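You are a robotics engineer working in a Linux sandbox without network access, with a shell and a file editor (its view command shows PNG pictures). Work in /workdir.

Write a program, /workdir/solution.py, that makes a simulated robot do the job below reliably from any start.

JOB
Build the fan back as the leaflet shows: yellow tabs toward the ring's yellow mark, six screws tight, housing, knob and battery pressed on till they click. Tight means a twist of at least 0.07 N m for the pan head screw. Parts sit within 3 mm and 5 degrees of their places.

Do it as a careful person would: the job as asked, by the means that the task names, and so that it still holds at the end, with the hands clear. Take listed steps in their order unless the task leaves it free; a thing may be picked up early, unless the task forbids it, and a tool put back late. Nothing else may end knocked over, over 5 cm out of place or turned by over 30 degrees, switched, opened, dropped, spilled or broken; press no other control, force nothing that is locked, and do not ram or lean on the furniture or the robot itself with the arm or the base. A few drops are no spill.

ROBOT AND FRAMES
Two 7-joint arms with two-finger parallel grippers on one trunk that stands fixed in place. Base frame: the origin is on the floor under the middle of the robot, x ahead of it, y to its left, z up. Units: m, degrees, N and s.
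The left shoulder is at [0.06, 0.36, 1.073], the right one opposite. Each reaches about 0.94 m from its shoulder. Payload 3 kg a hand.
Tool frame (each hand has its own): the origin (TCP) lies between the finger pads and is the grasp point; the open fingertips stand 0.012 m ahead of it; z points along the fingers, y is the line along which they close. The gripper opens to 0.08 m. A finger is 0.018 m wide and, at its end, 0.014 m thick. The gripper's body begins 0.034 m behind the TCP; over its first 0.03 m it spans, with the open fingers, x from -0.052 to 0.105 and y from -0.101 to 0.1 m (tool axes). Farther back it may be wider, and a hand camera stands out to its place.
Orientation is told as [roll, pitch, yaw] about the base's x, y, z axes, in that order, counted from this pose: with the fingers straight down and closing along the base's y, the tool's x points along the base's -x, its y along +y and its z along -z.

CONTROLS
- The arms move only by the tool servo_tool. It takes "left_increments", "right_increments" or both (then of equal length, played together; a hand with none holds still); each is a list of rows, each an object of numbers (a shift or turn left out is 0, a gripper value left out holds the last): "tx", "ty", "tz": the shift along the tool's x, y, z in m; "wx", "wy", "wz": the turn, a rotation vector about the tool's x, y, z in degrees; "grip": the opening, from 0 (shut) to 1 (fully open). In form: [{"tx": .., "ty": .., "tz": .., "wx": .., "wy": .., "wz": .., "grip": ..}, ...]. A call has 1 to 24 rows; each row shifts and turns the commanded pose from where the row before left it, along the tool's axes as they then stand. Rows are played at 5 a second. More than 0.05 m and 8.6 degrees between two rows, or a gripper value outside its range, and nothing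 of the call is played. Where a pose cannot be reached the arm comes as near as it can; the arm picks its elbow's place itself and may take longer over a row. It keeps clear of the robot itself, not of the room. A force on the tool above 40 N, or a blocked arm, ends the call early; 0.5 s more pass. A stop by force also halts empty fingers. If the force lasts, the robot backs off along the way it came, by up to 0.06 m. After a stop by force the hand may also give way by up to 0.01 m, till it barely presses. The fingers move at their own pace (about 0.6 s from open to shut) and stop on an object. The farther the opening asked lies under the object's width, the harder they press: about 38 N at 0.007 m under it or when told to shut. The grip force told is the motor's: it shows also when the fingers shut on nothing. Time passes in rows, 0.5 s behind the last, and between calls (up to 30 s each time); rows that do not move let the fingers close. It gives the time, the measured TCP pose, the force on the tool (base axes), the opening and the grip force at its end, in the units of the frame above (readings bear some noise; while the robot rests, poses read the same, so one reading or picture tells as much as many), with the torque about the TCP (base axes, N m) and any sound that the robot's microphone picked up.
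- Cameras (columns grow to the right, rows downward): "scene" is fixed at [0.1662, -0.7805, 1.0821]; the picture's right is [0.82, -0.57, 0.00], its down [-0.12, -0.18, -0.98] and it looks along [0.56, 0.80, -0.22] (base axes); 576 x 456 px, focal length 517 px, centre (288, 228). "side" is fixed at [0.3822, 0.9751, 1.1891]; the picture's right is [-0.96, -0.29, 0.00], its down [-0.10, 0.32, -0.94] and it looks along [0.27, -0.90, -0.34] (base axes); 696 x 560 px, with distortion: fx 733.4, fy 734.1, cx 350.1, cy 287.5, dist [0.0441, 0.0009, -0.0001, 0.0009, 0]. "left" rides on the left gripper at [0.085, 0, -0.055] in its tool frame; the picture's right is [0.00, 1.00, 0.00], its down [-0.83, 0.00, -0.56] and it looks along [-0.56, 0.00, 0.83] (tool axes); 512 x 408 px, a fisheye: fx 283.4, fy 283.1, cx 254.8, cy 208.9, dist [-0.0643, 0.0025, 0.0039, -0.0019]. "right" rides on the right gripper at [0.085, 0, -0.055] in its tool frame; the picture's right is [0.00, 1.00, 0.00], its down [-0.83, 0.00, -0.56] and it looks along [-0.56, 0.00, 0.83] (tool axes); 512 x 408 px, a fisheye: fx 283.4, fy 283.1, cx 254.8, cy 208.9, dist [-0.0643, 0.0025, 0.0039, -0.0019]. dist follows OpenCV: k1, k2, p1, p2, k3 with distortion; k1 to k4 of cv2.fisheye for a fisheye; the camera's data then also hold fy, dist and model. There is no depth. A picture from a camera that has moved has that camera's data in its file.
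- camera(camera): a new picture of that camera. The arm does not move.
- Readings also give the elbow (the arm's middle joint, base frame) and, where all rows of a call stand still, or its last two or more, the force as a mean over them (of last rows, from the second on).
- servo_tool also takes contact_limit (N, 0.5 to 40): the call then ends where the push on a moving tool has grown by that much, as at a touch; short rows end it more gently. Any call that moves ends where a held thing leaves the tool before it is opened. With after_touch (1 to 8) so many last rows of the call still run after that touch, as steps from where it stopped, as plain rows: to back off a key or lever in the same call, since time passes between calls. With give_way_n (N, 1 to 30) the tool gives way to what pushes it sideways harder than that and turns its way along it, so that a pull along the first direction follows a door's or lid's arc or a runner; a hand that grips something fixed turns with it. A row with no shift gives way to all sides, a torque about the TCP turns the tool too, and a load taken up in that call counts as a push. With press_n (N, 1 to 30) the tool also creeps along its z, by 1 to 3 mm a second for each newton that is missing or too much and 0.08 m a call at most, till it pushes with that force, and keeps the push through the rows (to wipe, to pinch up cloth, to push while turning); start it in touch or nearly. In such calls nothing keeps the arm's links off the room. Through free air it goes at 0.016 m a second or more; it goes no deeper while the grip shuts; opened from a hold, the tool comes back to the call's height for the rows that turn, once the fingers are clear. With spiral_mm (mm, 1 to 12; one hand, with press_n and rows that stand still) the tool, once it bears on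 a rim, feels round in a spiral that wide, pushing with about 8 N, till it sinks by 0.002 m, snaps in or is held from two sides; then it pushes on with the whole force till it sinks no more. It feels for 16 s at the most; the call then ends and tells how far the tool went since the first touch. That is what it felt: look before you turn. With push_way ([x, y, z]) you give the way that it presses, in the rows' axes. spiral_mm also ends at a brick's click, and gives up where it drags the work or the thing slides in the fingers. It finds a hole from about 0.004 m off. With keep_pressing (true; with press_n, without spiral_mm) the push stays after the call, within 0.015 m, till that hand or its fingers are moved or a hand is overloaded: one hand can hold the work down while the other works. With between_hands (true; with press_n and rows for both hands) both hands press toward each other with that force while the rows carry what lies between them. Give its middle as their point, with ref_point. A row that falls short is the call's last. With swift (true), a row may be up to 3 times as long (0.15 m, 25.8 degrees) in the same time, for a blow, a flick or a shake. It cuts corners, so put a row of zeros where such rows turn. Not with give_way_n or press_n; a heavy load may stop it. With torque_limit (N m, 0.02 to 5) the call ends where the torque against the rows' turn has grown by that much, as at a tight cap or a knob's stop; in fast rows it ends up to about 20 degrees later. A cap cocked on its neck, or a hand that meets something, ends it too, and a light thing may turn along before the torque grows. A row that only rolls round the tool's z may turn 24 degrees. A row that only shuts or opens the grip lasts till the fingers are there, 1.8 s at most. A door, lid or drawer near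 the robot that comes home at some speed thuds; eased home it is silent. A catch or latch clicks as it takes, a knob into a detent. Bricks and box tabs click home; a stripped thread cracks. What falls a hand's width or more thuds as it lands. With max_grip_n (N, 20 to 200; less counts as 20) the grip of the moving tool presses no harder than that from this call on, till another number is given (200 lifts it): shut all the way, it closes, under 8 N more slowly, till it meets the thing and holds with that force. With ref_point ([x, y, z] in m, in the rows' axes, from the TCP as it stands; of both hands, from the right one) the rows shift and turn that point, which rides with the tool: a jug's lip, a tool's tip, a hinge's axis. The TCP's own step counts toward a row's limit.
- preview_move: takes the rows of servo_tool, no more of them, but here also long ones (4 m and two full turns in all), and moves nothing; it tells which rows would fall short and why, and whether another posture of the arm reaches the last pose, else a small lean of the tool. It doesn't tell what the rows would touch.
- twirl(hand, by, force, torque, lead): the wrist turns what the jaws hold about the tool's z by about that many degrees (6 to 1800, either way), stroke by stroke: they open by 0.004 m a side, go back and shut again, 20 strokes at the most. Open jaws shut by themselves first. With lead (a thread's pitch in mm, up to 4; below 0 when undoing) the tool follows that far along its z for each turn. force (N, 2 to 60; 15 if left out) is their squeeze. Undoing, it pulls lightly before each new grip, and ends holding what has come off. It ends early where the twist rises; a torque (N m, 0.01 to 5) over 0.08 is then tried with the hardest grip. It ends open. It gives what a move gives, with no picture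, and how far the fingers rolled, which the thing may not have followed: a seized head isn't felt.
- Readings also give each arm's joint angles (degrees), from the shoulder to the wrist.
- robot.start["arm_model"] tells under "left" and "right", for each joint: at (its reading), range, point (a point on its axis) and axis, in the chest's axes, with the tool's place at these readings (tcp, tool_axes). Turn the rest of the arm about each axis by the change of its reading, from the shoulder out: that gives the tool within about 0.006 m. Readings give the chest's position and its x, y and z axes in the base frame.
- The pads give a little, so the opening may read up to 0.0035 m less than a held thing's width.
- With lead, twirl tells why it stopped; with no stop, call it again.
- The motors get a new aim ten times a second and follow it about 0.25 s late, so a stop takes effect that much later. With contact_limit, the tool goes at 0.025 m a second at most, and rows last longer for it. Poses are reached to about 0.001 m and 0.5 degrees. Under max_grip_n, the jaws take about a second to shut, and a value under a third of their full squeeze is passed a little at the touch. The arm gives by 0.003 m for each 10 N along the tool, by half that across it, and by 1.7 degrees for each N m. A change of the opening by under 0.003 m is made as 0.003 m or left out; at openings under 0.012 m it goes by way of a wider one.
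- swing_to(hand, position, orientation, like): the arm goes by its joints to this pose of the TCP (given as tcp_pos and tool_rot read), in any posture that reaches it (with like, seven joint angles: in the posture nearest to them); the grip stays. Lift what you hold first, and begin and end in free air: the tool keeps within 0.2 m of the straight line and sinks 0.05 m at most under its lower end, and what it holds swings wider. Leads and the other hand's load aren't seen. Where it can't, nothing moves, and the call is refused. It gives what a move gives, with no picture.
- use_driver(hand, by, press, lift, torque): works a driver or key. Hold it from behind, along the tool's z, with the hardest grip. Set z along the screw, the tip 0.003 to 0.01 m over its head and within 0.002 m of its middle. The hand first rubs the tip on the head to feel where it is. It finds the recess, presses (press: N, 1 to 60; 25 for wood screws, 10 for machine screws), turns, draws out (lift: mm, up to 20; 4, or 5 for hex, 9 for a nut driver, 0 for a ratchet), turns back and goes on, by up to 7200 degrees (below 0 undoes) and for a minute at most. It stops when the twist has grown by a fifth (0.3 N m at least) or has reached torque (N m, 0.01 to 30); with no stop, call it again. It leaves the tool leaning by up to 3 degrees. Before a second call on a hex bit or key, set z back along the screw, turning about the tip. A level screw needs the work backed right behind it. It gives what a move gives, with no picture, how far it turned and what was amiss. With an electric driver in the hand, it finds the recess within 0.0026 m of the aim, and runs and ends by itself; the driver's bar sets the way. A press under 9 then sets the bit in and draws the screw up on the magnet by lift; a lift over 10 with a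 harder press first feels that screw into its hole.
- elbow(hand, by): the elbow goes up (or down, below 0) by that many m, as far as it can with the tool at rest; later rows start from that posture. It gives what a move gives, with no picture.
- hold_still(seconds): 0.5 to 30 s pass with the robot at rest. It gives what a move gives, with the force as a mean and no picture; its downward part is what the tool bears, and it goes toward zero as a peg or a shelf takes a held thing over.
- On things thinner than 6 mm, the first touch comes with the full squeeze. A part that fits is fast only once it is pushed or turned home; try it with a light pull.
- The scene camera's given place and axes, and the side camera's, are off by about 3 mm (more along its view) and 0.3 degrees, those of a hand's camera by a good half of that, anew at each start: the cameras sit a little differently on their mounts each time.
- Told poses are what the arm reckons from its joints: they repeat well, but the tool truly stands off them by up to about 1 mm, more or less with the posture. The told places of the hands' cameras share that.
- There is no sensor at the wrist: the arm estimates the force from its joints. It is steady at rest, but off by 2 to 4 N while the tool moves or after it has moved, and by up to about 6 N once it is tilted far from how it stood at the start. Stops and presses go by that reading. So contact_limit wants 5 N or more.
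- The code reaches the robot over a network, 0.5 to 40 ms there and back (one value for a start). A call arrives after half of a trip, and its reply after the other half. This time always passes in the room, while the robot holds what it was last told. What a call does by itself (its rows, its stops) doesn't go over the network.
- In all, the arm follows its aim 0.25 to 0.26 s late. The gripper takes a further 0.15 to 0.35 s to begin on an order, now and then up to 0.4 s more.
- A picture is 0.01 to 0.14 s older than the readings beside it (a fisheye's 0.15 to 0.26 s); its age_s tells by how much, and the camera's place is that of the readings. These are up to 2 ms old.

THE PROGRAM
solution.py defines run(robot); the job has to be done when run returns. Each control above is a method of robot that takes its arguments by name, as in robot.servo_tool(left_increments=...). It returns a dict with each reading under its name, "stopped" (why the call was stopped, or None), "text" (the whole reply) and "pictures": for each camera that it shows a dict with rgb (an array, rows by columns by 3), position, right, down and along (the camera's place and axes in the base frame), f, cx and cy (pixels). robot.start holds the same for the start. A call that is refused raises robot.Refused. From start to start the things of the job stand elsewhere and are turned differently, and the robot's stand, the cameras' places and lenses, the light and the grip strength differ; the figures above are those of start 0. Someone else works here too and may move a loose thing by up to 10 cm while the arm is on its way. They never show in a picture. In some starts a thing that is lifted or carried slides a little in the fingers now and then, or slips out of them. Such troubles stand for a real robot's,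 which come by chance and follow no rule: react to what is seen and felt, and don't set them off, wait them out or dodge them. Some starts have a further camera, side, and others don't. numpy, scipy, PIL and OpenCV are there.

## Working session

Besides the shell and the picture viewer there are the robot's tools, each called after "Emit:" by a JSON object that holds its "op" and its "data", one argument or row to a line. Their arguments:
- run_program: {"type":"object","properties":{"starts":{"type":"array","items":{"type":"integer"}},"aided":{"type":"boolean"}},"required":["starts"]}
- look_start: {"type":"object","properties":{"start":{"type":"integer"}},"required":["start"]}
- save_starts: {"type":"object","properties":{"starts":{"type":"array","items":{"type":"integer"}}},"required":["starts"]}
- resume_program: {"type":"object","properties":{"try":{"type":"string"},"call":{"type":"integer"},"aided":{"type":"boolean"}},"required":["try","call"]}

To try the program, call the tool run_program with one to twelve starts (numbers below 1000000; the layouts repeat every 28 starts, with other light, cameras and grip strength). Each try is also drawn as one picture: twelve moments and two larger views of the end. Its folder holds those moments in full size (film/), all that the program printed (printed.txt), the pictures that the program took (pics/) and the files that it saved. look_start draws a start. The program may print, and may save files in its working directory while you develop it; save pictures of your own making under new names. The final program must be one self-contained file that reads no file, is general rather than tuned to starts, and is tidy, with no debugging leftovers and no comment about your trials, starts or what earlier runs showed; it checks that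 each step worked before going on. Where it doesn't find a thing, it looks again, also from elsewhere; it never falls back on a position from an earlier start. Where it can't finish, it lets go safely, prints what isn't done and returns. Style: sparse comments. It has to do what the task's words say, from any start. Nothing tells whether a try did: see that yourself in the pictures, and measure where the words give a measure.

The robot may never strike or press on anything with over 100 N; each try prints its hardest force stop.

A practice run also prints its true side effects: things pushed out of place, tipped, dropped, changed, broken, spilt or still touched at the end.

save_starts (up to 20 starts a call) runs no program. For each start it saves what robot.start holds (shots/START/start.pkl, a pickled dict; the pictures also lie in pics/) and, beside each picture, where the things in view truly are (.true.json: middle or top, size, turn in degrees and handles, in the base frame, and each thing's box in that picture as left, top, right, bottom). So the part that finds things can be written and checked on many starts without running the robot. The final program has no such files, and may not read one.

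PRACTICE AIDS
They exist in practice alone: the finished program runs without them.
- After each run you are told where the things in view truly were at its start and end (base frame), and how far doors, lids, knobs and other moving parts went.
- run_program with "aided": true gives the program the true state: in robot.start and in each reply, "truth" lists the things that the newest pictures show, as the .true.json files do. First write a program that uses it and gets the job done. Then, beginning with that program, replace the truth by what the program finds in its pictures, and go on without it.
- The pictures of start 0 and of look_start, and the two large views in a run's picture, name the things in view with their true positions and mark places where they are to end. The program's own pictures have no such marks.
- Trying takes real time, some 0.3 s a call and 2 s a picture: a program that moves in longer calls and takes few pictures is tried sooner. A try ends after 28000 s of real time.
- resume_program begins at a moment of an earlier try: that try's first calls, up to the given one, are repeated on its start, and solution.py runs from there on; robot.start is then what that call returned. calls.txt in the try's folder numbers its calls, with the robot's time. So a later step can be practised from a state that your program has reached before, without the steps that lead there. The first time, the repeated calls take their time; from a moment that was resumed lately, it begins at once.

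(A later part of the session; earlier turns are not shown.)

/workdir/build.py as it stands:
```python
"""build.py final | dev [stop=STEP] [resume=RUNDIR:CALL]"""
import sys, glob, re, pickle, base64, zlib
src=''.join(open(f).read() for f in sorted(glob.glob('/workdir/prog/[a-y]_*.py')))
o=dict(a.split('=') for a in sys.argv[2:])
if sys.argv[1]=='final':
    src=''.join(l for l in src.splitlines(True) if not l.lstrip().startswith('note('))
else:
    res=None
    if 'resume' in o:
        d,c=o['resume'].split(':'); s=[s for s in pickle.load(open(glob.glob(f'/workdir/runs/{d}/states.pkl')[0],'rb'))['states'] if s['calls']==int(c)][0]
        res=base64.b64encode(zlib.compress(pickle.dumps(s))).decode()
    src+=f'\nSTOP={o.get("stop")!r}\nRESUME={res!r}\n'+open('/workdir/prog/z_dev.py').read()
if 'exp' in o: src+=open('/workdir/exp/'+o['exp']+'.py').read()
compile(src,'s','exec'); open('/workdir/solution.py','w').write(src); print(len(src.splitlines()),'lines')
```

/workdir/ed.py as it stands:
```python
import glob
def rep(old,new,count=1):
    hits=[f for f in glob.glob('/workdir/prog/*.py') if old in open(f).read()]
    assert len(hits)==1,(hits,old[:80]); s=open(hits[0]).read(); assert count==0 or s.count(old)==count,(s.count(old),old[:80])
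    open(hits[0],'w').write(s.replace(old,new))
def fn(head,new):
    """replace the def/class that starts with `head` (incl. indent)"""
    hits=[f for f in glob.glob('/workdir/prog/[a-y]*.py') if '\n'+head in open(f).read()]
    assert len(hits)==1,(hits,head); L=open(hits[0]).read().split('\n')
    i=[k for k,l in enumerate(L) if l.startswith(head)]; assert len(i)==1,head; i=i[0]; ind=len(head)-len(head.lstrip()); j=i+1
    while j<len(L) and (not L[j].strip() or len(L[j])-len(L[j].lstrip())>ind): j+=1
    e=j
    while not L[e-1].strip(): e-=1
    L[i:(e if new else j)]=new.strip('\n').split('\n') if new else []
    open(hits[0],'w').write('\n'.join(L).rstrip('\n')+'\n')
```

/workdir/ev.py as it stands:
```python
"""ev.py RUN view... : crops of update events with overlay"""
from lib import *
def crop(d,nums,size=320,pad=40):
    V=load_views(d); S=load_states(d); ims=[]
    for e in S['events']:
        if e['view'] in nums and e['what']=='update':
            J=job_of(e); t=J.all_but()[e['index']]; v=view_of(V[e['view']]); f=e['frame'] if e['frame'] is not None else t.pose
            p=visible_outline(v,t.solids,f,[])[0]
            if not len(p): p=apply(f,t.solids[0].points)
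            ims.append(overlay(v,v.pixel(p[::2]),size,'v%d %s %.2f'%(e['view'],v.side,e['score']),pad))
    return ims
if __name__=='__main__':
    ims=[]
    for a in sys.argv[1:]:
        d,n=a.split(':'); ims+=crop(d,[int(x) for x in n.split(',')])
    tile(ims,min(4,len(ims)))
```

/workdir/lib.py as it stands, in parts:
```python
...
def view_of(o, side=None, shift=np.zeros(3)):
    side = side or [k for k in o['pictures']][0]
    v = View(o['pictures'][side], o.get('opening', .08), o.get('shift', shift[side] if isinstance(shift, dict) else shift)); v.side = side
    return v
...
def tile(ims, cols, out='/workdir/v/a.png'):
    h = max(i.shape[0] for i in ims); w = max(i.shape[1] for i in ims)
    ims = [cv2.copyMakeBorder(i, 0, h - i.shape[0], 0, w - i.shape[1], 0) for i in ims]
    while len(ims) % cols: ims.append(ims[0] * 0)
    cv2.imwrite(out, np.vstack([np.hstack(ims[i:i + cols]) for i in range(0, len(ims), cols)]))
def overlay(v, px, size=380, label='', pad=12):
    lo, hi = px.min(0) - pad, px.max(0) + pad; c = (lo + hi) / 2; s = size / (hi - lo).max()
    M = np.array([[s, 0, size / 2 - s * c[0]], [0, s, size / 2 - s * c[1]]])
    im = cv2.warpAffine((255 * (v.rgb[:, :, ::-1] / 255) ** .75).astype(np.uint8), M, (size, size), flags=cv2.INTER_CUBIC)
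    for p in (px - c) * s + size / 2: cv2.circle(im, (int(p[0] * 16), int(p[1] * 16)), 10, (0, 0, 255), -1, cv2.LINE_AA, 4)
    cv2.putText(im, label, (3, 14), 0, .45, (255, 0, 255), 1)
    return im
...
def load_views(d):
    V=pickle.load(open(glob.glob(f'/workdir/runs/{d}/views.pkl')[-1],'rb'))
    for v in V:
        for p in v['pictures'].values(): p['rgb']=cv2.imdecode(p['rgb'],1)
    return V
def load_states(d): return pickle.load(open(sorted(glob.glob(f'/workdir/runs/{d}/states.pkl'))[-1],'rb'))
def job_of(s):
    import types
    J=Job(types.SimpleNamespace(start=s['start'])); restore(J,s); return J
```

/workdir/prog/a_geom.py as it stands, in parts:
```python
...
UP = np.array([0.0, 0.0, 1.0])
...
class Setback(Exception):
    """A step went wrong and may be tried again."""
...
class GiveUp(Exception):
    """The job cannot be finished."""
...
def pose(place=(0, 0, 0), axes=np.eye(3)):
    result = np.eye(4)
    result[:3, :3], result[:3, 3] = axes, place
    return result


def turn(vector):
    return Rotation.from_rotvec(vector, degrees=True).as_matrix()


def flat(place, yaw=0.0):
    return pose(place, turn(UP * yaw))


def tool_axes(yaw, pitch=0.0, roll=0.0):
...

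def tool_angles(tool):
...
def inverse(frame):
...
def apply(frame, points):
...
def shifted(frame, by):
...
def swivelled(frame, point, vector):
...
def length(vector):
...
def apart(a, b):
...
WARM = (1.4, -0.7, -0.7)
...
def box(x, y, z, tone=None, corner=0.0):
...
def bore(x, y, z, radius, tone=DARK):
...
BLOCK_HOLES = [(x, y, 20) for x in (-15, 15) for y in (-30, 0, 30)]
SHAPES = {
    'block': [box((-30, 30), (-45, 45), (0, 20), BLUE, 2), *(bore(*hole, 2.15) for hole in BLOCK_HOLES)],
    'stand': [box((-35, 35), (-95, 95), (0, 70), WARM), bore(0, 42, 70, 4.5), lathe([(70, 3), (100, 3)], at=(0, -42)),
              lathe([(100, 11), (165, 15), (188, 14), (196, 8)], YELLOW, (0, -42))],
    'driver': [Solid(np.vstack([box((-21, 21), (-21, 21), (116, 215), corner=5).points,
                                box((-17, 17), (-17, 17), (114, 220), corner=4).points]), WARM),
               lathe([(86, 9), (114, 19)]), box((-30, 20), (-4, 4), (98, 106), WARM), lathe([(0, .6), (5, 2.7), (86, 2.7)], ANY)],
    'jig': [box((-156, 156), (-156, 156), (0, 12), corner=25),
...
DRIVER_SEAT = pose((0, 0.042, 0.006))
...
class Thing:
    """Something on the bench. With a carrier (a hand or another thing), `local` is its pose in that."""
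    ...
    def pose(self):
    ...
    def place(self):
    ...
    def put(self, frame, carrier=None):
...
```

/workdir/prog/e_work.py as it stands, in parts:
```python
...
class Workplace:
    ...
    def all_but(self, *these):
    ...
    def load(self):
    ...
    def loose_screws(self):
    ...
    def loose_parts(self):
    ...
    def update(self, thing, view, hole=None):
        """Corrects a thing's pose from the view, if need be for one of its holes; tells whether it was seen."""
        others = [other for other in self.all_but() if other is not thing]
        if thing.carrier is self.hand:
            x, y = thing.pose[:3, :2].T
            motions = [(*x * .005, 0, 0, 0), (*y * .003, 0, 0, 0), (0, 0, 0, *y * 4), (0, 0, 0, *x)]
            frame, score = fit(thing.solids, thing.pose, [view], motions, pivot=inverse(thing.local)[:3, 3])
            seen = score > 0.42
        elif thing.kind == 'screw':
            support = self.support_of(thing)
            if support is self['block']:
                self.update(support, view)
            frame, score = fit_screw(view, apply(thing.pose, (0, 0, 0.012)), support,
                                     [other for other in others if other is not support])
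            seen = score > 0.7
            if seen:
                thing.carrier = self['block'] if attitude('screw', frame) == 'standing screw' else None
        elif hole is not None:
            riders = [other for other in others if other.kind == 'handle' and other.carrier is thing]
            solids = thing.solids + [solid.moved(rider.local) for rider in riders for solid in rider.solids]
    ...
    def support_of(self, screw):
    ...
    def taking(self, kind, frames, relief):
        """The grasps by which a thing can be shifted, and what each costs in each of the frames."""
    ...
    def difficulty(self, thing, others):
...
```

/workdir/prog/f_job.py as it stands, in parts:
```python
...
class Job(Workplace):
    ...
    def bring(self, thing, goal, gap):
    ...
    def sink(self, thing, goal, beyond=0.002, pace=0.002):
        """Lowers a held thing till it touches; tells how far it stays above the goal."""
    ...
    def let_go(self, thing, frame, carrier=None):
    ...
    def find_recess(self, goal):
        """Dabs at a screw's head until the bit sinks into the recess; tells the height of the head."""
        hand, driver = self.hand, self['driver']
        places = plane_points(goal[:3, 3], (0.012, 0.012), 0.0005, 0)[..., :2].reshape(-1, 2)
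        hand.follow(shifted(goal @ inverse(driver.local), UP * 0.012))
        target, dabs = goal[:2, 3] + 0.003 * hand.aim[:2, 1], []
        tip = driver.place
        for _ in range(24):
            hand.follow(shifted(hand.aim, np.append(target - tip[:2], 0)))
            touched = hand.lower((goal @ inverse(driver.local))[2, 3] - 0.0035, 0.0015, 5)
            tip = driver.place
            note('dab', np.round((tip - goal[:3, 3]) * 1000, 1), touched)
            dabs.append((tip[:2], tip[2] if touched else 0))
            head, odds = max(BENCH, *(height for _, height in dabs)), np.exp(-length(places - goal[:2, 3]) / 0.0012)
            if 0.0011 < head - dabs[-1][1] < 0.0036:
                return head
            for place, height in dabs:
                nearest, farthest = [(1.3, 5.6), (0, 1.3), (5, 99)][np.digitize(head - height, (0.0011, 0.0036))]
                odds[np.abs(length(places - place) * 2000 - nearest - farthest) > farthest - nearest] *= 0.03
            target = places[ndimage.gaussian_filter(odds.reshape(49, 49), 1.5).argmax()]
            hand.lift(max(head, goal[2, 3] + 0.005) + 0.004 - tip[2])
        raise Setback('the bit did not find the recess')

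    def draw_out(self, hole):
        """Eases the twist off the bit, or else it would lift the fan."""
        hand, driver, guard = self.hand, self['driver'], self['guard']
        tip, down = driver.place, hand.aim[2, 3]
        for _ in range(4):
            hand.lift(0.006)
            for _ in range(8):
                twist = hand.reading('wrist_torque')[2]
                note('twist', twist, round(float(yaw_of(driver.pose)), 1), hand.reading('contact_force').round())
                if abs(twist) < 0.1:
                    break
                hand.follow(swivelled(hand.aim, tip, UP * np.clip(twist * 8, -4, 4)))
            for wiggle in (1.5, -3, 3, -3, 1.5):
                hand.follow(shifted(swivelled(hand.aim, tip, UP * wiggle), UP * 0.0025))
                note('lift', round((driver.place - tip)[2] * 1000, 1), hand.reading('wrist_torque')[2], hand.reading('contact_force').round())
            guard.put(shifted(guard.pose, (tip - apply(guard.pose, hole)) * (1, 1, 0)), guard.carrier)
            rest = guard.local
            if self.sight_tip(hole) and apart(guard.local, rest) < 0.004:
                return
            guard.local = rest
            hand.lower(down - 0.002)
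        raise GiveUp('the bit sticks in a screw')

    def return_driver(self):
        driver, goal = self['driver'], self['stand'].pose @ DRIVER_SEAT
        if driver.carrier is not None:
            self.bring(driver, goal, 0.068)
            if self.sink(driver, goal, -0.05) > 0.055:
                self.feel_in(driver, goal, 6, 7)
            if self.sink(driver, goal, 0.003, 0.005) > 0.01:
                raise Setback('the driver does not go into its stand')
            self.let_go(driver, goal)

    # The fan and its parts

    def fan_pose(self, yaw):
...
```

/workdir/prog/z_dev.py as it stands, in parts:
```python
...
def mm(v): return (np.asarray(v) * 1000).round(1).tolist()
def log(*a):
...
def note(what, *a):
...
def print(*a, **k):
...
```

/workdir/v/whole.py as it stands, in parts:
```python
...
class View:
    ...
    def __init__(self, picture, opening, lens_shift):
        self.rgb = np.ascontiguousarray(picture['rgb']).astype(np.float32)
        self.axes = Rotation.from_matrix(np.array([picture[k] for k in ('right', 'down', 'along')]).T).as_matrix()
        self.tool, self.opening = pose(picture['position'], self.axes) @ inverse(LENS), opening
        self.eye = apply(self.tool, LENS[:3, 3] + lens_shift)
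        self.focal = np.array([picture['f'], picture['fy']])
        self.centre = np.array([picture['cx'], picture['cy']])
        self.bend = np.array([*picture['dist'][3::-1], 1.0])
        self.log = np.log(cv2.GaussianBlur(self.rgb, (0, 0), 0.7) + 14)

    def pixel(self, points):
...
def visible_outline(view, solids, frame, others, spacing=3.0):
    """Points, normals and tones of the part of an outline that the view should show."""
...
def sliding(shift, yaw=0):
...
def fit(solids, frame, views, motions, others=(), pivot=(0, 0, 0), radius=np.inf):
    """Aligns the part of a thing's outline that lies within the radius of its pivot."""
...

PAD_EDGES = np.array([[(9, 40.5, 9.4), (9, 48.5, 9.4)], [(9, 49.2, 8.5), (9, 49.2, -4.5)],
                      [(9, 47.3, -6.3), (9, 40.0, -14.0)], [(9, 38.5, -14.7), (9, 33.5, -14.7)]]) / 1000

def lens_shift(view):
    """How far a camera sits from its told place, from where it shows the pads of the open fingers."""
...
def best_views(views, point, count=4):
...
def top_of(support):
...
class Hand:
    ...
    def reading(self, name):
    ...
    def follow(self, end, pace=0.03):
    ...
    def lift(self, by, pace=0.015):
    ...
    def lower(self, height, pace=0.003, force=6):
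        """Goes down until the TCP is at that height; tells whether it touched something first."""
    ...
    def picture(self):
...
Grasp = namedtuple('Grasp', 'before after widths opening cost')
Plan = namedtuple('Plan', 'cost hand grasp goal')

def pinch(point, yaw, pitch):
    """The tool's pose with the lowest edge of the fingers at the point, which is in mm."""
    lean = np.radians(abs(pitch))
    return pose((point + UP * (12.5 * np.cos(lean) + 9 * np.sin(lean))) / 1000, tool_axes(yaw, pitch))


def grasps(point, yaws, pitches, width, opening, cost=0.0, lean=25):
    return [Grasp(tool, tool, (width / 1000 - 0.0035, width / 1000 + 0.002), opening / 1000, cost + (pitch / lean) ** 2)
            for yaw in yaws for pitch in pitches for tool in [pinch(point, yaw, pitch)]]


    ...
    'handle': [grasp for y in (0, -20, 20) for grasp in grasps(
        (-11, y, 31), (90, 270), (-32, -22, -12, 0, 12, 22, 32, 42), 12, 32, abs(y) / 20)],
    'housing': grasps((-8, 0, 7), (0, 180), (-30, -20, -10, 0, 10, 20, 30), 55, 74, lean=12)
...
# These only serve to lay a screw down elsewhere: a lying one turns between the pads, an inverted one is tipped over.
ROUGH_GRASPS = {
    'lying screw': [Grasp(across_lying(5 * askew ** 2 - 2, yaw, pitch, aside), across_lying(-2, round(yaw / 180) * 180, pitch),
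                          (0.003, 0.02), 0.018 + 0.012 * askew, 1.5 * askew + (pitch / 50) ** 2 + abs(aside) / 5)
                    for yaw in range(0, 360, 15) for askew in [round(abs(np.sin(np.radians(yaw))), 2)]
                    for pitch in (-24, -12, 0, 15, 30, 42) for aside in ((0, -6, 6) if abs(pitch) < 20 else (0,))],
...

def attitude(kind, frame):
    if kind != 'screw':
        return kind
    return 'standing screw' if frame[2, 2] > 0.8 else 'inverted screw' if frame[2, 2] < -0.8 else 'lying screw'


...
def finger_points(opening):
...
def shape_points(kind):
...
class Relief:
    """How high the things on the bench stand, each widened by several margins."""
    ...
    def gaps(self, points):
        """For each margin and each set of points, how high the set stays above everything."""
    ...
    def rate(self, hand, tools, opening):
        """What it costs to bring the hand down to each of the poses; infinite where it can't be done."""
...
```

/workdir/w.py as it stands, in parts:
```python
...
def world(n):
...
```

```bash
cd /workdir && python - <<'E'
from ed import *
fn("    def draw_out(",'''
    def draw_out(self, hole):
        """Eases the twist off the bit, or else it would lift the fan."""
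        hand, guard = self.hand, self['guard']
        tip, down = self['driver'].place, hand.aim[2, 3]
        guard.put(shifted(guard.pose, (tip - apply(guard.pose, hole)) * (1, 1, 0)), guard.carrier)
        rest = guard.local
        for _ in range(4):
            hand.lift(0.006)
            for _ in range(4):
                hand.follow(swivelled(hand.aim, tip, UP * np.copysign(5, hand.reading('wrist_torque')[2] + 0.2)))
                note('twist', hand.reading('wrist_torque')[2])
                if abs(hand.reading('wrist_torque')[2]) < 0.3:
                    break
            for wiggle in (2, -2, 2, -2, 2, -2):
                hand.follow(shifted(swivelled(hand.aim, tip, UP * wiggle), UP * 0.0025))
                note('lift', hand.reading('wrist_torque')[2], hand.reading('contact_force')[2].round())
            if self.update(guard, hand.picture(), hole) and apart(guard.local, rest) < 0.004:
                return
            guard.local = rest
            hand.lower(down - 0.002)
        raise GiveUp('the bit sticks in a screw')
''')
rep("""            if 0.0011 < head - dabs[-1][1] < 0.0036:
                return head
""","""            if 0.0011 < head - dabs[-1][1] < 0.0036:
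                driver.put(shifted(driver.pose, (goal[:3, 3] - tip) * (1, 1, 0)), hand)
                return head
""")
rep("""pivot=inverse(thing.local)[:3, 3])
            seen = score > 0.42
""","""pivot=inverse(thing.local)[:3, 3])
            seen = score > 0.42
            note('update', thing, view, frame, score, others)
            if apart(frame, thing.pose) < 0.005:
                return seen
""")
rep("box((-30, 20), (-4, 4), (98, 106), WARM)","box((-30.8, 20), (-4, 4), (98, 106), WARM)")
fn("    def return_driver(",'''
    def return_driver(self):
        driver, goal = self['driver'], self['stand'].pose @ DRIVER_SEAT
        if driver.carrier is None:
            return
        for offset in sorted(product(np.arange(-2, 3) * 0.003, repeat=2), key=length):
            self.bring(driver, shifted(goal, (*offset, 0)), 0.068)
            if self.sink(driver, goal, -0.05) < 0.054 and self.sink(driver, goal, 0.008, 0.005) < 0.012:
                return self.let_go(driver, goal)
            self.hand.lift(goal[2, 3] + 0.082 - driver.place[2])
        raise Setback('the driver does not go into its stand')
''')
fn("def pinch(",'''
def pinch(point, yaw, pitch, roll=0):
    """The tool's pose with the lowest edge of the fingers at the point, which is in mm."""
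    lean = np.radians(abs(pitch))
    return pose((point + UP * (12.5 * np.cos(lean) + 9 * np.sin(lean))) / 1000,
                turn(UP * yaw) @ turn((roll, 0, 0)) @ tool_axes(0, pitch))
''')
fn("def grasps(",'''
def grasps(point, yaws, pitches, width, opening, cost=0.0, lean=25, rolls=(0,)):
    widths = width / 1000 - 0.0035, width / 1000 + 0.002
    return [Grasp(tool, tool, widths, opening / 1000, cost + (pitch ** 2 + roll ** 2) / lean ** 2)
            for yaw, pitch, roll in product(yaws, pitches, rolls) for tool in [pinch(point, yaw, pitch, roll)]]
''')
rep("(-32, -22, -12, 0, 12, 22, 32, 42), 12, 32, abs(y) / 20)]","(-32, -22, -12, 0, 12, 22, 32, 42), 12, 36, abs(y) / 20, rolls=(0, -14, 14, -28, 28))]")
E
./lg 030_start2 | grep "STEP" | tail -8; tail -2 runs/030_start2/calls.txt; head -2 runs/030_start2/calls.txt
```

```text
696 STEP return_driver ()
706 STEP present ([(-.07 -.045 .0723) (-.07 .045 .0723)],)
706 STEP mount ('handle',)
742 STEP mount ('handle',)
770 STEP mount ('handle',)
798 STEP mount ('handle',)
826 STEP mount ('handle',)
854 STEP mount ('handle',)
856 1337.7 s servo_tool
857 1340.6 s swing_to
1 1.3 s servo_tool
2 1.3 s camera
```

```bash
cd /workdir && python build.py dev resume=030_start2:742
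```

```text
1821 lines
```

Emit:
{"op": "resume_program", "data": {
  "try": "030_start2",
  "call": 742,
  "aided": true
}}

```text
start 2: the program ran to its end; ended at 1742 s after 305 calls; force stops 0; side effects: none; picture: runs/031_start2/film.png
truly, at the start (base frame, m): domed wire guard middle [0.604, 0.462, 0.787], turned -51.0 degrees; short carry handle middle [0.706, -0.098, 0.773], turned -94.0 degrees; pan head screw middle [0.637, -0.151, 0.753], turned -16.0 degrees; pan head screw middle [0.403, -0.112, 0.754], turned 26.0 degrees; pan head screw middle [0.456, -0.176, 0.754], turned -32.0 degrees; pan head screw middle [0.657, -0.34, 0.754], turned 94.0 degrees; pan head screw middle [0.624, -0.212, 0.753], turned -116.0 degrees; control housing middle [0.593, -0.279, 0.766], turned -171.0 degrees; ribbed speed knob middle [0.487, -0.099, 0.758], turned -105.0 degrees; small battery middle [0.456, -0.263, 0.772], turned -66.0 degrees; electric cross screwdriver middle [0.729, -0.233, 0.909], turned -90.0 degrees; cross screwdriver middle [0.73, -0.316, 0.851], turned -90.0 degrees; way bar (green end pushed in: it drives in; red: o middle [0.724, -0.233, 0.858], slid to 0.005 (shut -0.005, open 0.005); electric cross screwdriver shaft middle [0.73, -0.233, 0.805], turned to -0.0 degrees (shut 0.0, open 360.0); rim ring middle [0.605, 0.1, 0.778], turned -90.0 degrees; leaflet middle [0.943, 0.038, 0.883], turned -94.0 degrees
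truly, at the end (base frame, m): domed wire guard middle [0.604, 0.1, 0.822], turned -90.0 degrees; short carry handle middle [0.604, 0.18, 0.878], turned -90.0 degrees; pan head screw middle [0.696, 0.191, 0.788], turned 60.0 degrees; pan head screw middle [0.512, 0.007, 0.788], turned -150.0 degrees; pan head screw middle [0.593, -0.165, 0.776], turned -130.0 degrees; pan head screw middle [0.558, 0.17, 0.857], turned -94.0 degrees; pan head screw middle [0.512, 0.191, 0.788], turned 5.0 degrees; control housing middle [0.593, -0.279, 0.766], turned -171.0 degrees; ribbed speed knob middle [0.487, -0.099, 0.758], turned -105.0 degrees; small battery middle [0.456, -0.263, 0.772], turned -66.0 degrees
truly, parts that move: way bar (green end pushed in: it drives in; red: o slides from -5 (shut) to 5 (open) mm: 5 at the start, 5 to 5 on the way, 5 at the end; electric cross screwdriver shaft turns from 0 (shut) to 360 (open) degrees: -0 at the start, -11717.6 to -0 on the way, -11717.6 at the end
seat_screw: the screw did not find the hole
seat_screw: no grasp suits the screw
seat_screw: no grasp suits the screw
seat_screw: no grasp suits the screw
seat_screw: no grasp suits the screw
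seat_screw: no grasp suits the screw
seat_screw: no grasp suits the screw
Stopped, since seat_screw keeps failing. Not done: housing, knob, battery, 2 of the screws.
```

```bash
cd /workdir && cat > lgs <<'E'
#!/bin/bash
# one line per step
./lg "$@" | awk '{n=$1; $1=""; if ($2=="STEP") printf "\n%s%s", n, $0; else printf " |%s", $0}' | sed 's/ STEP//; s/  */ /g' | cut -c1-${W:-1100}; echo
E
chmod +x lgs; ./lgs 031_start2 743
```

```text
 | route via 1 | see handle v0 .65 [-2.6 -2.6 0] 0 err [1.8 2.4 0] yaw -.4 | gripped w 11.9 z -.4 err [.7 -1.9 2.4] yaw -.4 tilt 5 | see guard v1 .65 [-.8 .5 0] .8 err [.6 1.2 0] yaw .1 | brought [-.1 .1 11.8] F [-1 0 -1] w 11.9 err [1.5 -2.1 2.2] yaw -.7 tilt 5 [-29 -11 6] | sunk [.5 -.7 2.3] F [-2 1 0] w 11.9 err [2 -2.2 1.7] yaw -.8 tilt 5 | felt [-.4 2.2 -3.1] F [3 1 3] w 11.9 err [.8 -4.3 4.1] yaw -.1 tilt 5 | sunk [-1.4 1.8 -3.3] F [2 1 1] w 11.9 err [.9 -3.9 5.3] yaw -.1 tilt 5 | see handle v2 .64 [-7.1 -.8 0] -2.6 err [6.5 -1 2] yaw -.2 tilt 6 | reach [[.7 3.4 3.4] [.7 3.4 3.4]] [.6 .6]
772 seat_screw ((-.07 -.045 .0723) None) | plan standing screw [591.2 -135 762] left .8 direct [0 0 -60] | see block v3 .72 [-1.8 .3 0] .2 | see screw v3 .95 [0 0 0] .2 err [.6 -.3 0] [.77 .81 .77 .95] | gripped w 7.8 z .3 err [1.1 0 -.3] tilt 3 | see guard v4 .57 [-.7 3 0] 0 err [.3 -1.8 0] yaw .1 | brought [.4 .1 9.7] F [-1 0 3] w 7.8 err [-.2 0 0] tilt 3 [0 0 75] | sunk [0 .2 9.7] F [-2 1 2] w 7.8 err [.1 .9 0] tilt 3 | felt [-.3 -1.9 6.5] F [2 1 4] w 7.8 err [-.5 1.1 1.2] tilt 11 | sunk [-.8 -2.4 6.4] F [0 0 0] w 7.8 err [-.1 1.6 1.3] tilt 13 | PRINT seat_screw: the screw did not find the hole | brought [-.3 -.2 3.8] F [0 -2 1] w 7.8 err [-1.3 -.5 .4] tilt 11 [0 20 150] | sunk [.1 -.3 0] F [0 0 3] w 7.8 err [-1.7 -.4 .2] tilt 11
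801 seat_screw ((-.07 -.045 .0723) None) | plan standing screw [589.4 -164.7 762] left .7 direct [0 0 0] | see block v5 .73 [.5 -1.1 0] 0 | see screw v5 .96 [0 0 0] -.1 err [.1 .8 0] [.82 .82 .81 .96] | gripped w 7.8 z .6 err [-.3 .6 -.6] tilt 3 | see guard v6 .56 [-1.8 .9 0] 0 err [.1 -1.7 0] yaw .1 | brought [-.2 .3 9.3] F [0 0 2] w 7.8 err [.2 -.1 -.6] tilt 2 [0 0 75] | sunk [.4 .2 8.1] F [0 0 2] w 7.8 err [-.4 0 -.4] tilt 2 | felt [-.3 -2.8 -1.4] F [-1 -1 1] w 7.8 err [.3 0 -.9] | sunk [-.3 -2.8 -1.4] F [-1 0 1] w 7.8 err [.3 0 -.9]
824 seat_screw ((-.07 .045 .0723) None) | plan lying screw [681.6 -120.6 751.8] left 3.9 detour [0 15 150] | see screw v7 .91 [-.8 -.1 0] 140 err [-.8 -.5 -.5] tilt 80 [.71 .91 .61] | plan lying screw [680.9 -120.8 751.8] left 1.5 detour [0 15 140] | see screw v8 .93 [-.1 .4 0] 2.5 err [-.3 -.8 -.5] tilt 80 [.93 .73 .66] | gripped w 7.5 z -.4 err [.9 .5 -.1] tilt 80 | brought [.3 -.1 3.6] F [-1 -1 0] w 7.5 err [.7 .3 -.1] tilt 79 [0 15 150] | sunk [-.1 -.1 -.1] F [-1 0 4] w 7.5 err [1.1 .3 -.4] tilt 80 | plan lying screw [431.6 -160.6 751.8] left 0 direct [0 45 150] | see screw v9 .93 [1.9 2.6 0] 14.9 err [0 -.3 -.5] tilt 80 [.93 .83 .68] | gripped w 7.8 z -.4 err [-.4 .4 .9] tilt 82 | see block v10 .75 [.7 0 0] -.2 | brought [-.4 -.4 5.6] F [0 -2 0] w 7.8 err [0 -.7 .9] tilt 3 [0 -34 0] | sunk [.1 -.8 2.6] F [0 -1 1] w 7.8 err [-.5 -.3 .9] tilt 3 | felt [5.4 .8 -1] F [7 -1 6] w 7.8 err [-2.9 .1 1.5] tilt 25 | sunk [5.3 .7 -1] F [6 0 7] w 7.8 err [-2.8 .2 1.5] tilt 25 | see block v11 .69 [-.1 -.1 0] .2 | see screw v11 .86 [0 0 0] 179.9 err [2.5 1 5] tilt 25 [.84 .8 .83 .86] | plan st
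912 seat_screw ((-.07 .045 .0723) None) | plan standing screw [590.2 -165.9 762] right .7 direct [0 0 0] | see block v21 .70 [.8 .1 0] -.3 [.88 .83 .81 .76] | see screw v21 .87 [605.7 -195.9 776] -179.8 err [2.3 .9 -3] tilt 25 [.85 .83 .87 .81] | PRINT seat_screw: no grasp suits the screw
944 seat_screw ((-.07 .045 .0723) None) | plan standing screw [590.8 -165.9 762] right .7 direct [0 0 0] | see block v30 .70 [-.2 -.2 0] 0 [.87 .83 .81 .76] | see screw v30 .86 [605.4 -196.2 776] 179.9 err [2.6 1.2 -3] tilt 25 [.83 .83 .86 .8] | PRINT seat_screw: no grasp suits the screw
976 seat_screw ((-.07 .045 .0723) None) | plan standing screw [590.6 -166.1 762] right .7 direct [0 0 0] | see block v39 .70 [.1 0 0] .1 [.87 .83 .81 .77] | see screw v39 .88 [606 -196.2 776] 179.8 err [2 1.2 -3] tilt 25 [.85 .82 .88 .82] | PRINT seat_screw: no grasp suits the screw
1008 seat_screw ((-.07 .045 .0723) None) | plan standing screw [590.8 -166.1 762] right .7 direct [0 0 0] | see block v48 .70 [.2 0 0] 0 [.9 .83 .8 .76] | see screw v48 .86 [606.2 -196.1 776] 180 err [1.8 1.1 -3] tilt 25 [.84 .84 .86 .8] | PRINT seat_screw: no grasp suits the screw
1040 seat_screw ((-.07 .045 .0723) None) | plan standing screw [591 -166 762] right .7 direct [0 0 0] | see block v57 .71 [-.2 0 0] 0 [.88 .81 .78 .73] | see screw v57 .85 [605.8 -195.8 776] 180 err [2.2 .8 -3] tilt 25 [.83 .85 .85 .79] | PRINT seat_screw: no grasp suits the screw | PRINT Stopped since seat_screw keeps failing Not done: housing knob battery 2 of the screws. | END cpu 144
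```

```bash
cd /workdir
python ev.py 031_start2:0,2,4,6 && python - <<'E'
from lib import *
V=load_views('031_start2'); a=cv2.imread('v/a.png')
ims=[cv2.resize(view_of(V[i]).rgb[:,:,::-1].astype(np.uint8),(640,510)) for i in (1,6)]
cv2.imwrite('v/a.png',np.vstack([a,np.hstack(ims)]))
E
```

```text
(no output)
```

View /workdir/v/a.png

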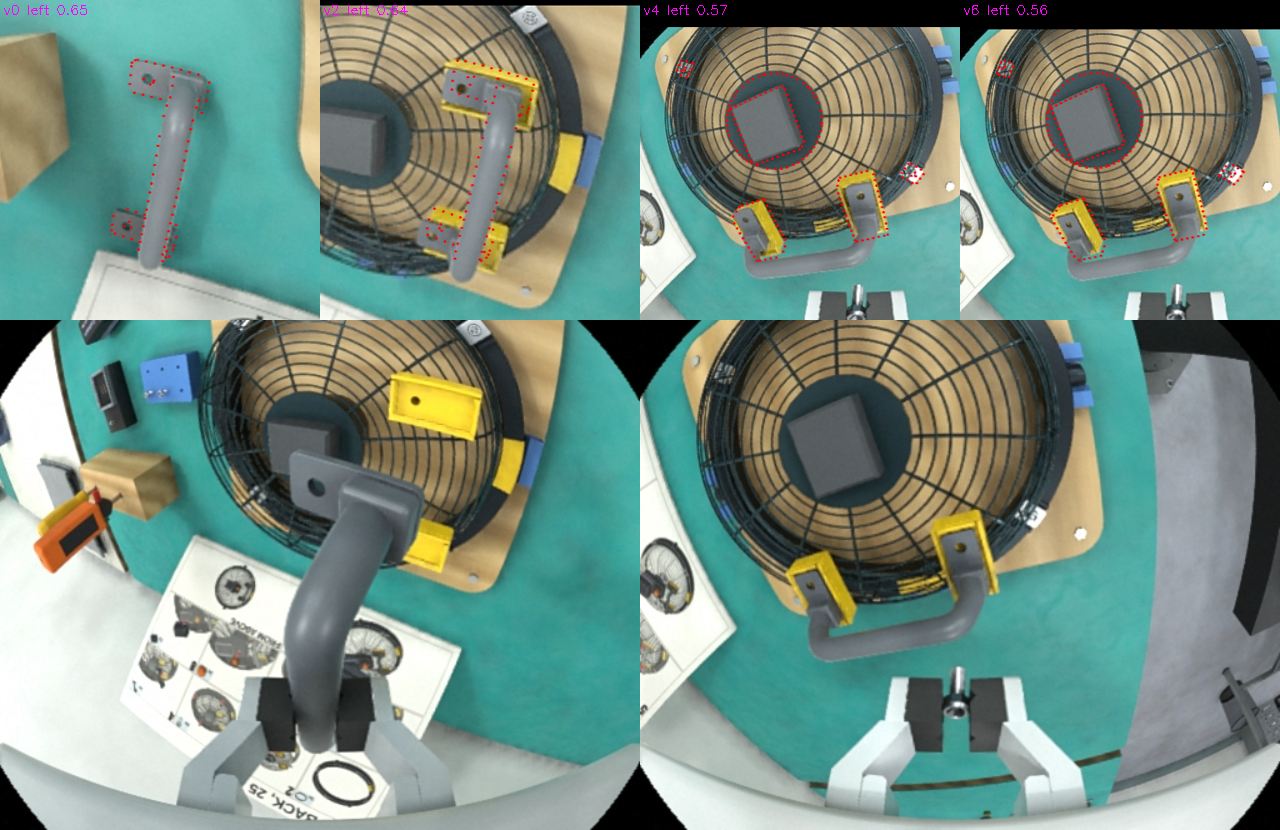

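```bash
cd /workdir && cat > t12.py <<'E'
from lib import *
d='031_start2'; V=load_views(d); S=load_states(d); e=[e for e in S['events'] if e['view']==0][0]
J=job_of(e); t=J['handle']; v=view_of(V[0]); ims=[]
for m in (.005,.0005):
    f,s=fit(t.solids,t.pose,[v],sliding(m,m*600),[o for o in J.all_but() if o is not t]); print(s,(f-t.pose)[:3,3])
    ims.append(overlay(v,v.pixel(visible_outline(v,t.solids,f,[o for o in J.all_but() if o is not t])[0]),600,'',5))
tile(ims,2)
E
python t12.py
```

```text
0.6484439412581341 [-0.00262147 -0.0026016   0.        ]
0.35565147178910916 [-0.00057149 -0.00067578  0.        ]
```

View /workdir/v/a.png

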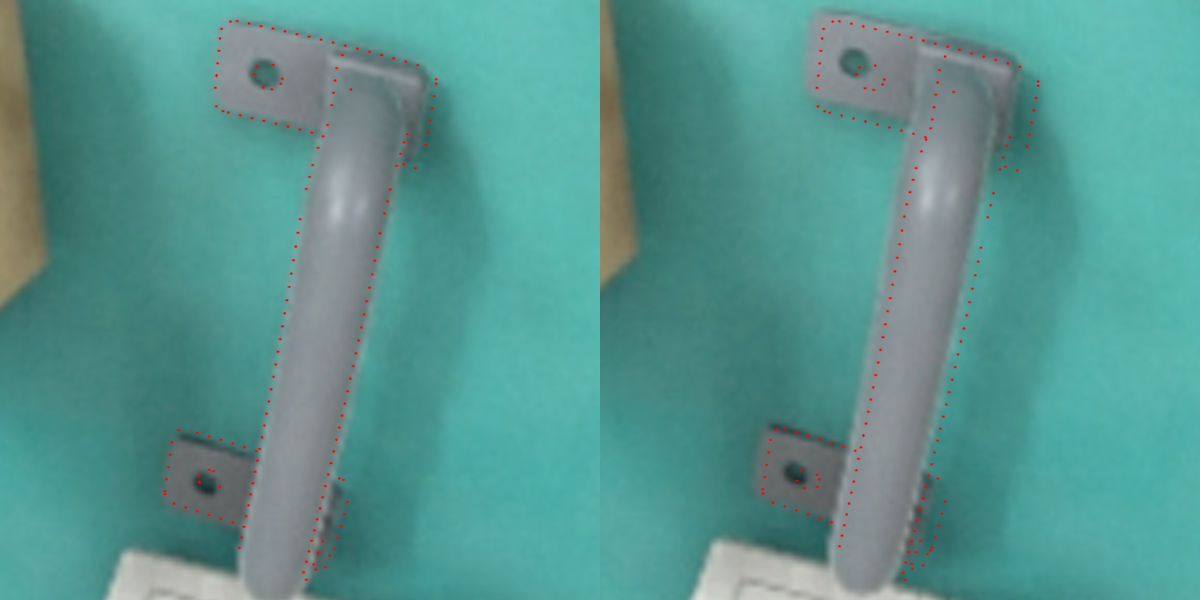

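```bash
cd /workdir && cat > t13.py <<'E'
"""bundle: per-camera hand-eye correction from block bores in all views"""
from lib import *
from scipy.optimize import least_squares
def collect(runs):
    obs=[]
    for d in runs:
        V=load_views(d); S=load_states(d); J=job_of(S['states'][-1]); B=J['block'].pose
        for o in V:
            v=view_of(o)
            if length(v.eye-B[:3,3])>.5 or not best_views([v],B[:3,3]+UP*.02): continue
            f,s=fit(SHAPES['block'],B,[v],sliding(.006,2))
            if s<.6: continue
            for h in BLOCK_HOLES:
                g,s=fit([bore(*h,2.15)],f,[v],sliding(.0015),[],np.array(h)/1000,.01)
                if s>.72: obs.append((v,np.array(h)/1000,v.pixel(apply(g,np.array(h)/1000+UP*.0003)),o['shift']))
    return obs,B
obs,B=collect(sys.argv[1:]); print(len(obs),{k:len({id(o[0]) for o in obs if o[0].side==k}) for k in('left','right')},{o[0].side:(o[3]*1000).round(1).tolist() for o in obs})
import copy
def res(x,mask,pr=True):
    x=x*mask; r=[]; F=B@flat((x[0]/1e3,x[1]/1e3,x[3]/1e3),x[2])
    for v,h,p,sh in obs:
        c=x[4:10] if v.side=='left' else x[10:16]; w=copy.copy(v); w.eye=v.eye+v.tool[:3,:3]@c[:3]/1e3; w.axes=v.axes@turn(c[3:])
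        P=apply(F,h); r.append((w.pixel(P)-p)*length(P-v.eye)/.283)
    return np.concatenate(r+[x[3:]*.05]*pr)
for name,m in [('none',[1,1,1,0]+[0]*12),('z',[1]*4+[0]*12),('pos',[1,1,1,0]+[1,1,1,0,0,0]*2),('all',[1,1,1,0]+[1]*12),('all+z',[1]*16)]:
    m=np.array(m); r=least_squares(res,np.zeros(16),args=(m,),loss='soft_l1',f_scale=.5); e=length(res(r.x,m,False).reshape(-1,2))
    print(name,'med %.2f p90 %.2f'%(np.median(e),np.percentile(e,90)),r.x[:4].round(1),r.x[4:10].round(2),r.x[10:].round(2))
E
export OMP_NUM_THREADS=1 OPENBLAS_NUM_THREADS=1; python t13.py 026_start2 030_start2 031_start2 > v/o1 & python t13.py 026_start14; wait; cat v/o1
```

```text
121 {'left': 2, 'right': 27} {'left': [1.8, -1.6, -2.8], 'right': [-2.2, 0.8, -0.5]}
none med 1.01 p90 2.89 [-0.4 -0.8  0.1  0. ] [0. 0. 0. 0. 0. 0.] [0. 0. 0. 0. 0. 0.]
z med 1.03 p90 2.50 [-0.5 -0.7  0.  -1.1] [0. 0. 0. 0. 0. 0.] [0. 0. 0. 0. 0. 0.]
pos med 0.37 p90 1.56 [ -1.5  -1.1  -0.  -23.1] [ -0.36   0.95  -5.05  10.72 -30.52   0.  ] [ 0.75  1.37 -1.13  0.    0.    0.  ]
all med 0.27 p90 1.58 [-1.3 -1.2  0.  26.8] [ 2.05  1.01 -4.61 -0.21  0.11 -0.22] [ 1.21  0.77 -0.59 -0.14  0.09 -0.  ]
all+z med 0.27 p90 1.58 [-1.3 -1.2  0.  -0. ] [ 2.05  1.01 -4.6  -0.21  0.11 -0.22] [ 1.22  0.76 -0.57 -0.14  0.1  -0.  ]
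412 {'left': 29, 'right': 68} {'right': [-0.3, -1.8, -0.6], 'left': [0.4, 0.8, 0.2]}
none med 1.38 p90 2.28 [ 0.1 -0.2  0.1  0. ] [0. 0. 0. 0. 0. 0.] [0. 0. 0. 0. 0. 0.]
z med 1.01 p90 1.90 [-0.3 -0.3  0.1 -1.6] [0. 0. 0. 0. 0. 0.] [0. 0. 0. 0. 0. 0.]
pos med 0.43 p90 1.27 [ 0.5 -0.9  0.1  7.4] [ 0.3   0.57 -0.85 -0.75  8.3  -0.  ] [ 0.03  1.45 -1.48  0.    0.    0.  ]
all med 0.30 p90 0.68 [  0.4  -1.    0.1 -18.5] [ 1.27  0.58 -0.85 -0.3  -0.1   0.24] [ 1.41 -0.06 -0.09 -0.3   0.23 -0.04]
all+z med 0.27 p90 0.57 [ 0.3 -0.9  0.1 -0.7] [ 1.21  0.23 -0.31 -0.24  0.02  0.2 ] [ 1.29 -0.08  0.68 -0.32  0.22 -0.05]
```

```bash
cd /workdir && cat > t14.py <<'E'
from lib import *
from scipy.optimize import least_squares
import copy
def one(d):
    V=load_views(d); S=load_states(d); J=job_of(S['states'][-1]); B=J['block'].pose; obs=[]
    for o in V:
        v=view_of(o)
        if v.side=='left' or length(v.eye-B[:3,3])>.55 or not best_views([v],B[:3,3]+UP*.02): continue
        f,s=fit(SHAPES['block'],B,[v],sliding(.006,2))
        if s<.55: continue
        for h in BLOCK_HOLES:
            g,s=fit([bore(*h,2.15)],f,[v],sliding(.0015),[],np.array(h)/1000,.01)
            if s>.6: obs.append((v,np.array(h)/1000,v.pixel(apply(g,np.array(h)/1000+UP*.0003))))
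    def res(x):
        r=[]; F=B@flat((x[0]/1e3,x[1]/1e3,0),x[2])
        for v,h,p in obs:
            w=copy.copy(v); w.eye=v.eye+v.tool[:3,:3]@np.array([1.3,.45,-.5])/1e3; w.axes=v.axes@turn(x[3:])
            P=apply(F,h); r.append((w.pixel(P)-p)*length(P-v.eye)/.283)
        return np.concatenate(r)
    r=least_squares(res,np.zeros(6),loss='soft_l1',f_scale=.5)
    return [*r.x[3:],np.median(length(r.fun.reshape(-1,2))),len({id(o[0]) for o in obs}),*V[-1]['shift']*1000]
from multiprocessing import Pool
R=np.array(Pool(2).map(one,[f.split('/')[-1] for f in sorted(glob.glob('runs/02[345]_*'))]))
np.set_printoptions(suppress=True,precision=2); print(len(R),'mean',R.mean(0),'\nmed',np.median(R,0),'\nstd',R.std(0))
E
export OMP_NUM_THREADS=1 OPENBLAS_NUM_THREADS=1; python t14.py
```

```text
26 mean [-0.13  0.12  0.    0.33  8.77 -0.51  0.31  0.55] 
med [-0.14  0.09 -0.02  0.31  9.   -0.42  0.2   0.29] 
std [0.07 0.09 0.14 0.09 0.85 1.54 1.07 1.65]
```

```bash
cd /workdir && python - <<'E'
from ed import *
rep("self.centre = np.array([picture['cx'], picture['cy']])","self.centre = np.array([picture['cx'], picture['cy']]) - 0.5")
rep("""PAD_EDGES = np.array([[(9, 40.5, 9.4), (9, 48.5, 9.4)], [(9, 49.2, 8.5), (9, 49.2, -4.5)],
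                      [(9, 47.3, -6.3), (9, 40.0, -14.0)], [(9, 38.5, -14.7), (9, 33.5, -14.7)]]) / 1000""",
"""PAD_EDGES = np.array([[(9.9, 40.5, 8.8), (9.9, 48.5, 8.8)], [(9.9, 49.2, 7.9), (9.9, 49.2, -5.1)],
                      [(9.9, 47.3, -6.9), (9.9, 40.0, -14.6)], [(9.9, 38.5, -15.3), (9.9, 33.5, -15.3)]]) / 1000""")
s=open('lib.py').read()
s=s.replace("""    return V
def load_states""","""    sh=shifts(d.split('start')[1])
    for v in V: v['shift']=sh[list(v['pictures'])[0]]
    return V
@lru_cache
def shifts(n):
    for f in sorted(glob.glob(f'/workdir/runs/*_start{n}/log.txt')):
        if 'find_ring' in open(f).read(300):
            V=pickle.load(open(f.replace('log.txt','views.pkl'),'rb'))[:4]
            for v in V:
                for p in v['pictures'].values(): p['rgb']=cv2.imdecode(p['rgb'],1)
            return {list(v['pictures'])[0]:lens_shift(view_of({**v,'shift':np.zeros(3)})) for v in V}
def load_states""")
open('lib.py','w').write(s)
E
sed -i "s/r.x\[:4\].round(1),r.x\[4:10\].round(2),r.x\[10:\].round(2)/(r.x*m)[3].round(1),(r.x*m)[4:10].round(2),(r.x*m)[10:].round(2)/; s/,('pos',\[1,1,1,0\]+\[1,1,1,0,0,0\]\*2),('all',\[1,1,1,0\]+\[1\]\*12)//" t13.py
export OMP_NUM_THREADS=1 OPENBLAS_NUM_THREADS=1; python t13.py 026_start2 030_start2 031_start2 > v/o1 & python t13.py 026_start14; wait; cat v/o1
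```

```text
123 {'left': 2, 'right': 28} {'left': [2.8, -1.9, -3.3], 'right': [-1.2, 0.6, -1.0]}
none med 0.66 p90 1.27 0.0 [0. 0. 0. 0. 0. 0.] [0. 0. 0. 0. 0. 0.]
z med 0.67 p90 1.28 -0.5 [0. 0. 0. 0. 0. 0.] [0. 0. 0. 0. 0. 0.]
all+z med 0.23 p90 0.42 -0.0 [-0.36  0.49 -2.45  0.01  0.11 -0.18] [ 0.12  0.89 -0.1  -0.03 -0.02 -0.02]
417 {'left': 31, 'right': 68} {'right': [0.7, -2.0, -1.0], 'left': [1.4, 0.6, -0.3]}
none med 0.97 p90 1.65 0.0 [0. 0. 0. 0. 0. 0.] [0. 0. 0. 0. 0. 0.]
z med 0.83 p90 1.40 -1.2 [0. 0. 0. 0. 0. 0.] [0. 0. 0. 0. 0. 0.]
all+z med 0.28 p90 0.55 -0.7 [ 0.13  0.58  0.21 -0.13 -0.12  0.19] [ 0.35  0.13  0.98 -0.2   0.13 -0.04]
```

```bash
cd /workdir && python - <<'E'
from ed import *
rep("(-32, -22, -12, 0, 12, 22, 32, 42), 12, 36, abs(y) / 20, rolls=(0, -14, 14, -28, 28))]","(-32, -22, -12, 0, 12, 22, 32, 42), 12, 32, abs(y) / 20)]")
rep("""ROUGH_GRASPS = {
""","""ROUGH_GRASPS = {
    'handle': [grasp for y in (0, -22, 22) for grasp in grasps(
        (-11, y, 31), (90, 270), (-32, -22, -12, 0, 12, 22, 32, 42), 12, 36, abs(y) / 20, rolls=(0, -14, 14, -28, 28))],
""")
rep("def attitude(",'''def rakes(thing, floor, heading):
    """Poses in which the shut fingers stand behind a thing, ready to push it that way."""
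    way = flat(apply(thing.pose, shape_points(thing.kind)).mean(0) * (1, 1, 0) + UP * floor, heading)
    body, tools = apply(inverse(way) @ thing.pose, shape_points(thing.kind)), []
    for yaw, pitch, roll in product((0, 90, 180, 270), (0, -22, 22, 40), (0, -16, 16)):
        axes = tool_axes(yaw, pitch, roll)
        tips = finger_points(0) @ axes.T
        rise = tips[:, 2] - tips[:, 2].min()
        lead = tips[rise < body[:, 2].max(), 0].max() - body[:, 0].min() + 0.004
        tools.append(way @ pose((-lead, -tips[rise < 0.003, 1].mean(), -tips[:, 2].min()), axes))
    return np.array(tools)


def attitude(''')
open('prog/e_work.py','a').write('''
    def raking(self, thing):
        """A plan to push the thing out of a corner in which no grasp gets at it."""
        present, cleared = Relief(self.all_but()), Relief(self.all_but(thing))
        floor = top_of(self.support_of(thing) if thing.kind == 'screw' else None)
        best = Plan(np.inf, None, None, None)
        for heading, hand in product(range(0, 360, 15), self.hands.values()):
            tools, step = rakes(thing, floor, heading), turn(UP * heading)[:, 0] * 0.015
            costs = present.rate(hand, tools, 0) + 6 * (1 + tools[:, 2, 2]) + 5 * np.abs(tools[:, 2, 0] * tools[:, 2, 1])
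            for count in range(1, 6):
                goal = shifted(thing.pose, step * count)
                live = np.flatnonzero(costs < best.cost)
                if not len(live) or cleared.gaps(apply(goal, shape_points(thing.kind)))[0] < -0.001:
                    break
                costs[live] += cleared.rate(hand, shifted(tools[live], step * (count + 0.3)), 0) / 5
                if count > 1 and costs.min() < best.cost:
                    frames = np.array([swivelled(goal, goal[:3, 3], UP * yaw) for yaw in (-25, 0, 25)])
                    cost = costs.min() / 2 + np.minimum(self.taking(thing.kind, frames, cleared)[1].min(1), 15).mean() \\
                        + 10 * apart(goal, self['block'].pose)
                    if cost < best.cost:
                        tool = inverse(thing.pose) @ tools[costs.argmin()]
                        best = Plan(cost, hand, Grasp(tool, None, None, 0, 0), goal)
        return best
''')
E
cat > t15.py <<'E'
from dry import *
def one(n):
    J=world(n); C=J['jig'].place; o=[]
    for t in J.loose_screws()+J.loose_parts():
        d=J.difficulty(t,J.all_but(t))
        if d>6:
            d2=J.difficulty(t,J.all_but(t,*J.loose_parts(),*J.screws))
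            t0=time.time(); p=J.raking(t)
            o.append('   %s %s d %.1f alone %.1f rake %.1f %s %s %.0fs'%(t.kind,((t.place-C)[:2]*1000).round(),d,d2,p.cost,p.hand and (p.hand.side,tool_angles(t.pose@p.grasp.before).round().tolist(),((p.goal-t.pose)[:2,3]*1000).round().tolist()),p.hand and '%.1f'%J.difficulty(Thing(t.kind,p.goal),J.all_but(t)),time.time()-t0))
    return '\n'.join(['%d %s'%(n,C[:2].round(2))]+o) if o else ''
from multiprocessing import Pool
for r in Pool(2).imap(one,[int(a) for a in sys.argv[1:]] or range(28)):
    if r: print(r,flush=True)
E
export OMP_NUM_THREADS=1 OPENBLAS_NUM_THREADS=1; python t15.py | sed 's/\.0\b//g'
```

```text
1 [0.76 0.05]
   housing [  33. -393.] d 6.2 alone 6.2 rake 3.8 ('right', [-0, -22, -0], [0, -60]) 1 2s
6 [0.71 0.1 ]
   knob [  78. -347.] d inf alone inf rake inf None None 0s
8 [0.46 0.05]
   screw [ 176. -259.] d inf alone inf rake 5.7 ('left', [-16, 0, -0], [0, 45]) 0.9 2s
9 [ 0.7 -0. ]
   screw [ 177. -108.] d inf alone inf rake inf None None 1s
   screw [ 179. -157.] d inf alone 1.1 rake inf None None 1s
   screw [-117. -162.] d inf alone inf rake inf None None 1s
12 [0.76 0.05]
   screw [ 144. -218.] d inf alone inf rake inf None None 1s
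16 [0.7 0.1]
   handle [ 225. -211.] d inf alone inf rake inf None None 1s
19 [0.7 0.1]
   screw [ 126. -166.] d inf alone 2 rake inf None None 1s
   screw [ 158. -174.] d inf alone inf rake inf None None 1s
20 [ 0.65 -0.05]
   screw [ 167. -245.] d inf alone inf rake inf None None 1s
21 [0.61 0.1 ]
   screw [ 158. -246.] d inf alone 2.6 rake inf None None 2s
22 [ 0.71 -0.  ]
   screw [ -48. -164.] d inf alone inf rake inf None None 1s
23 [0.61 0.1 ]
   screw [ 123. -237.] d inf alone 2 rake inf None None 1s
24 [ 0.66 -0.05]
   screw [  51. -317.] d inf alone inf rake inf None None 1s
   screw [ -42. -159.] d inf alone inf rake inf None None 0s
25 [ 0.76 -0.  ]
   battery [ 145. -225.] d inf alone inf rake 18.7 ('right', [-16, 22, 120], [15, -26]) inf 1s
27 [0.76 0.05]
   knob [ 131. -222.] d 12.3 alone 12.3 rake 18.1 ('right', [0, 40, 135], [21, 21]) inf 1s
```

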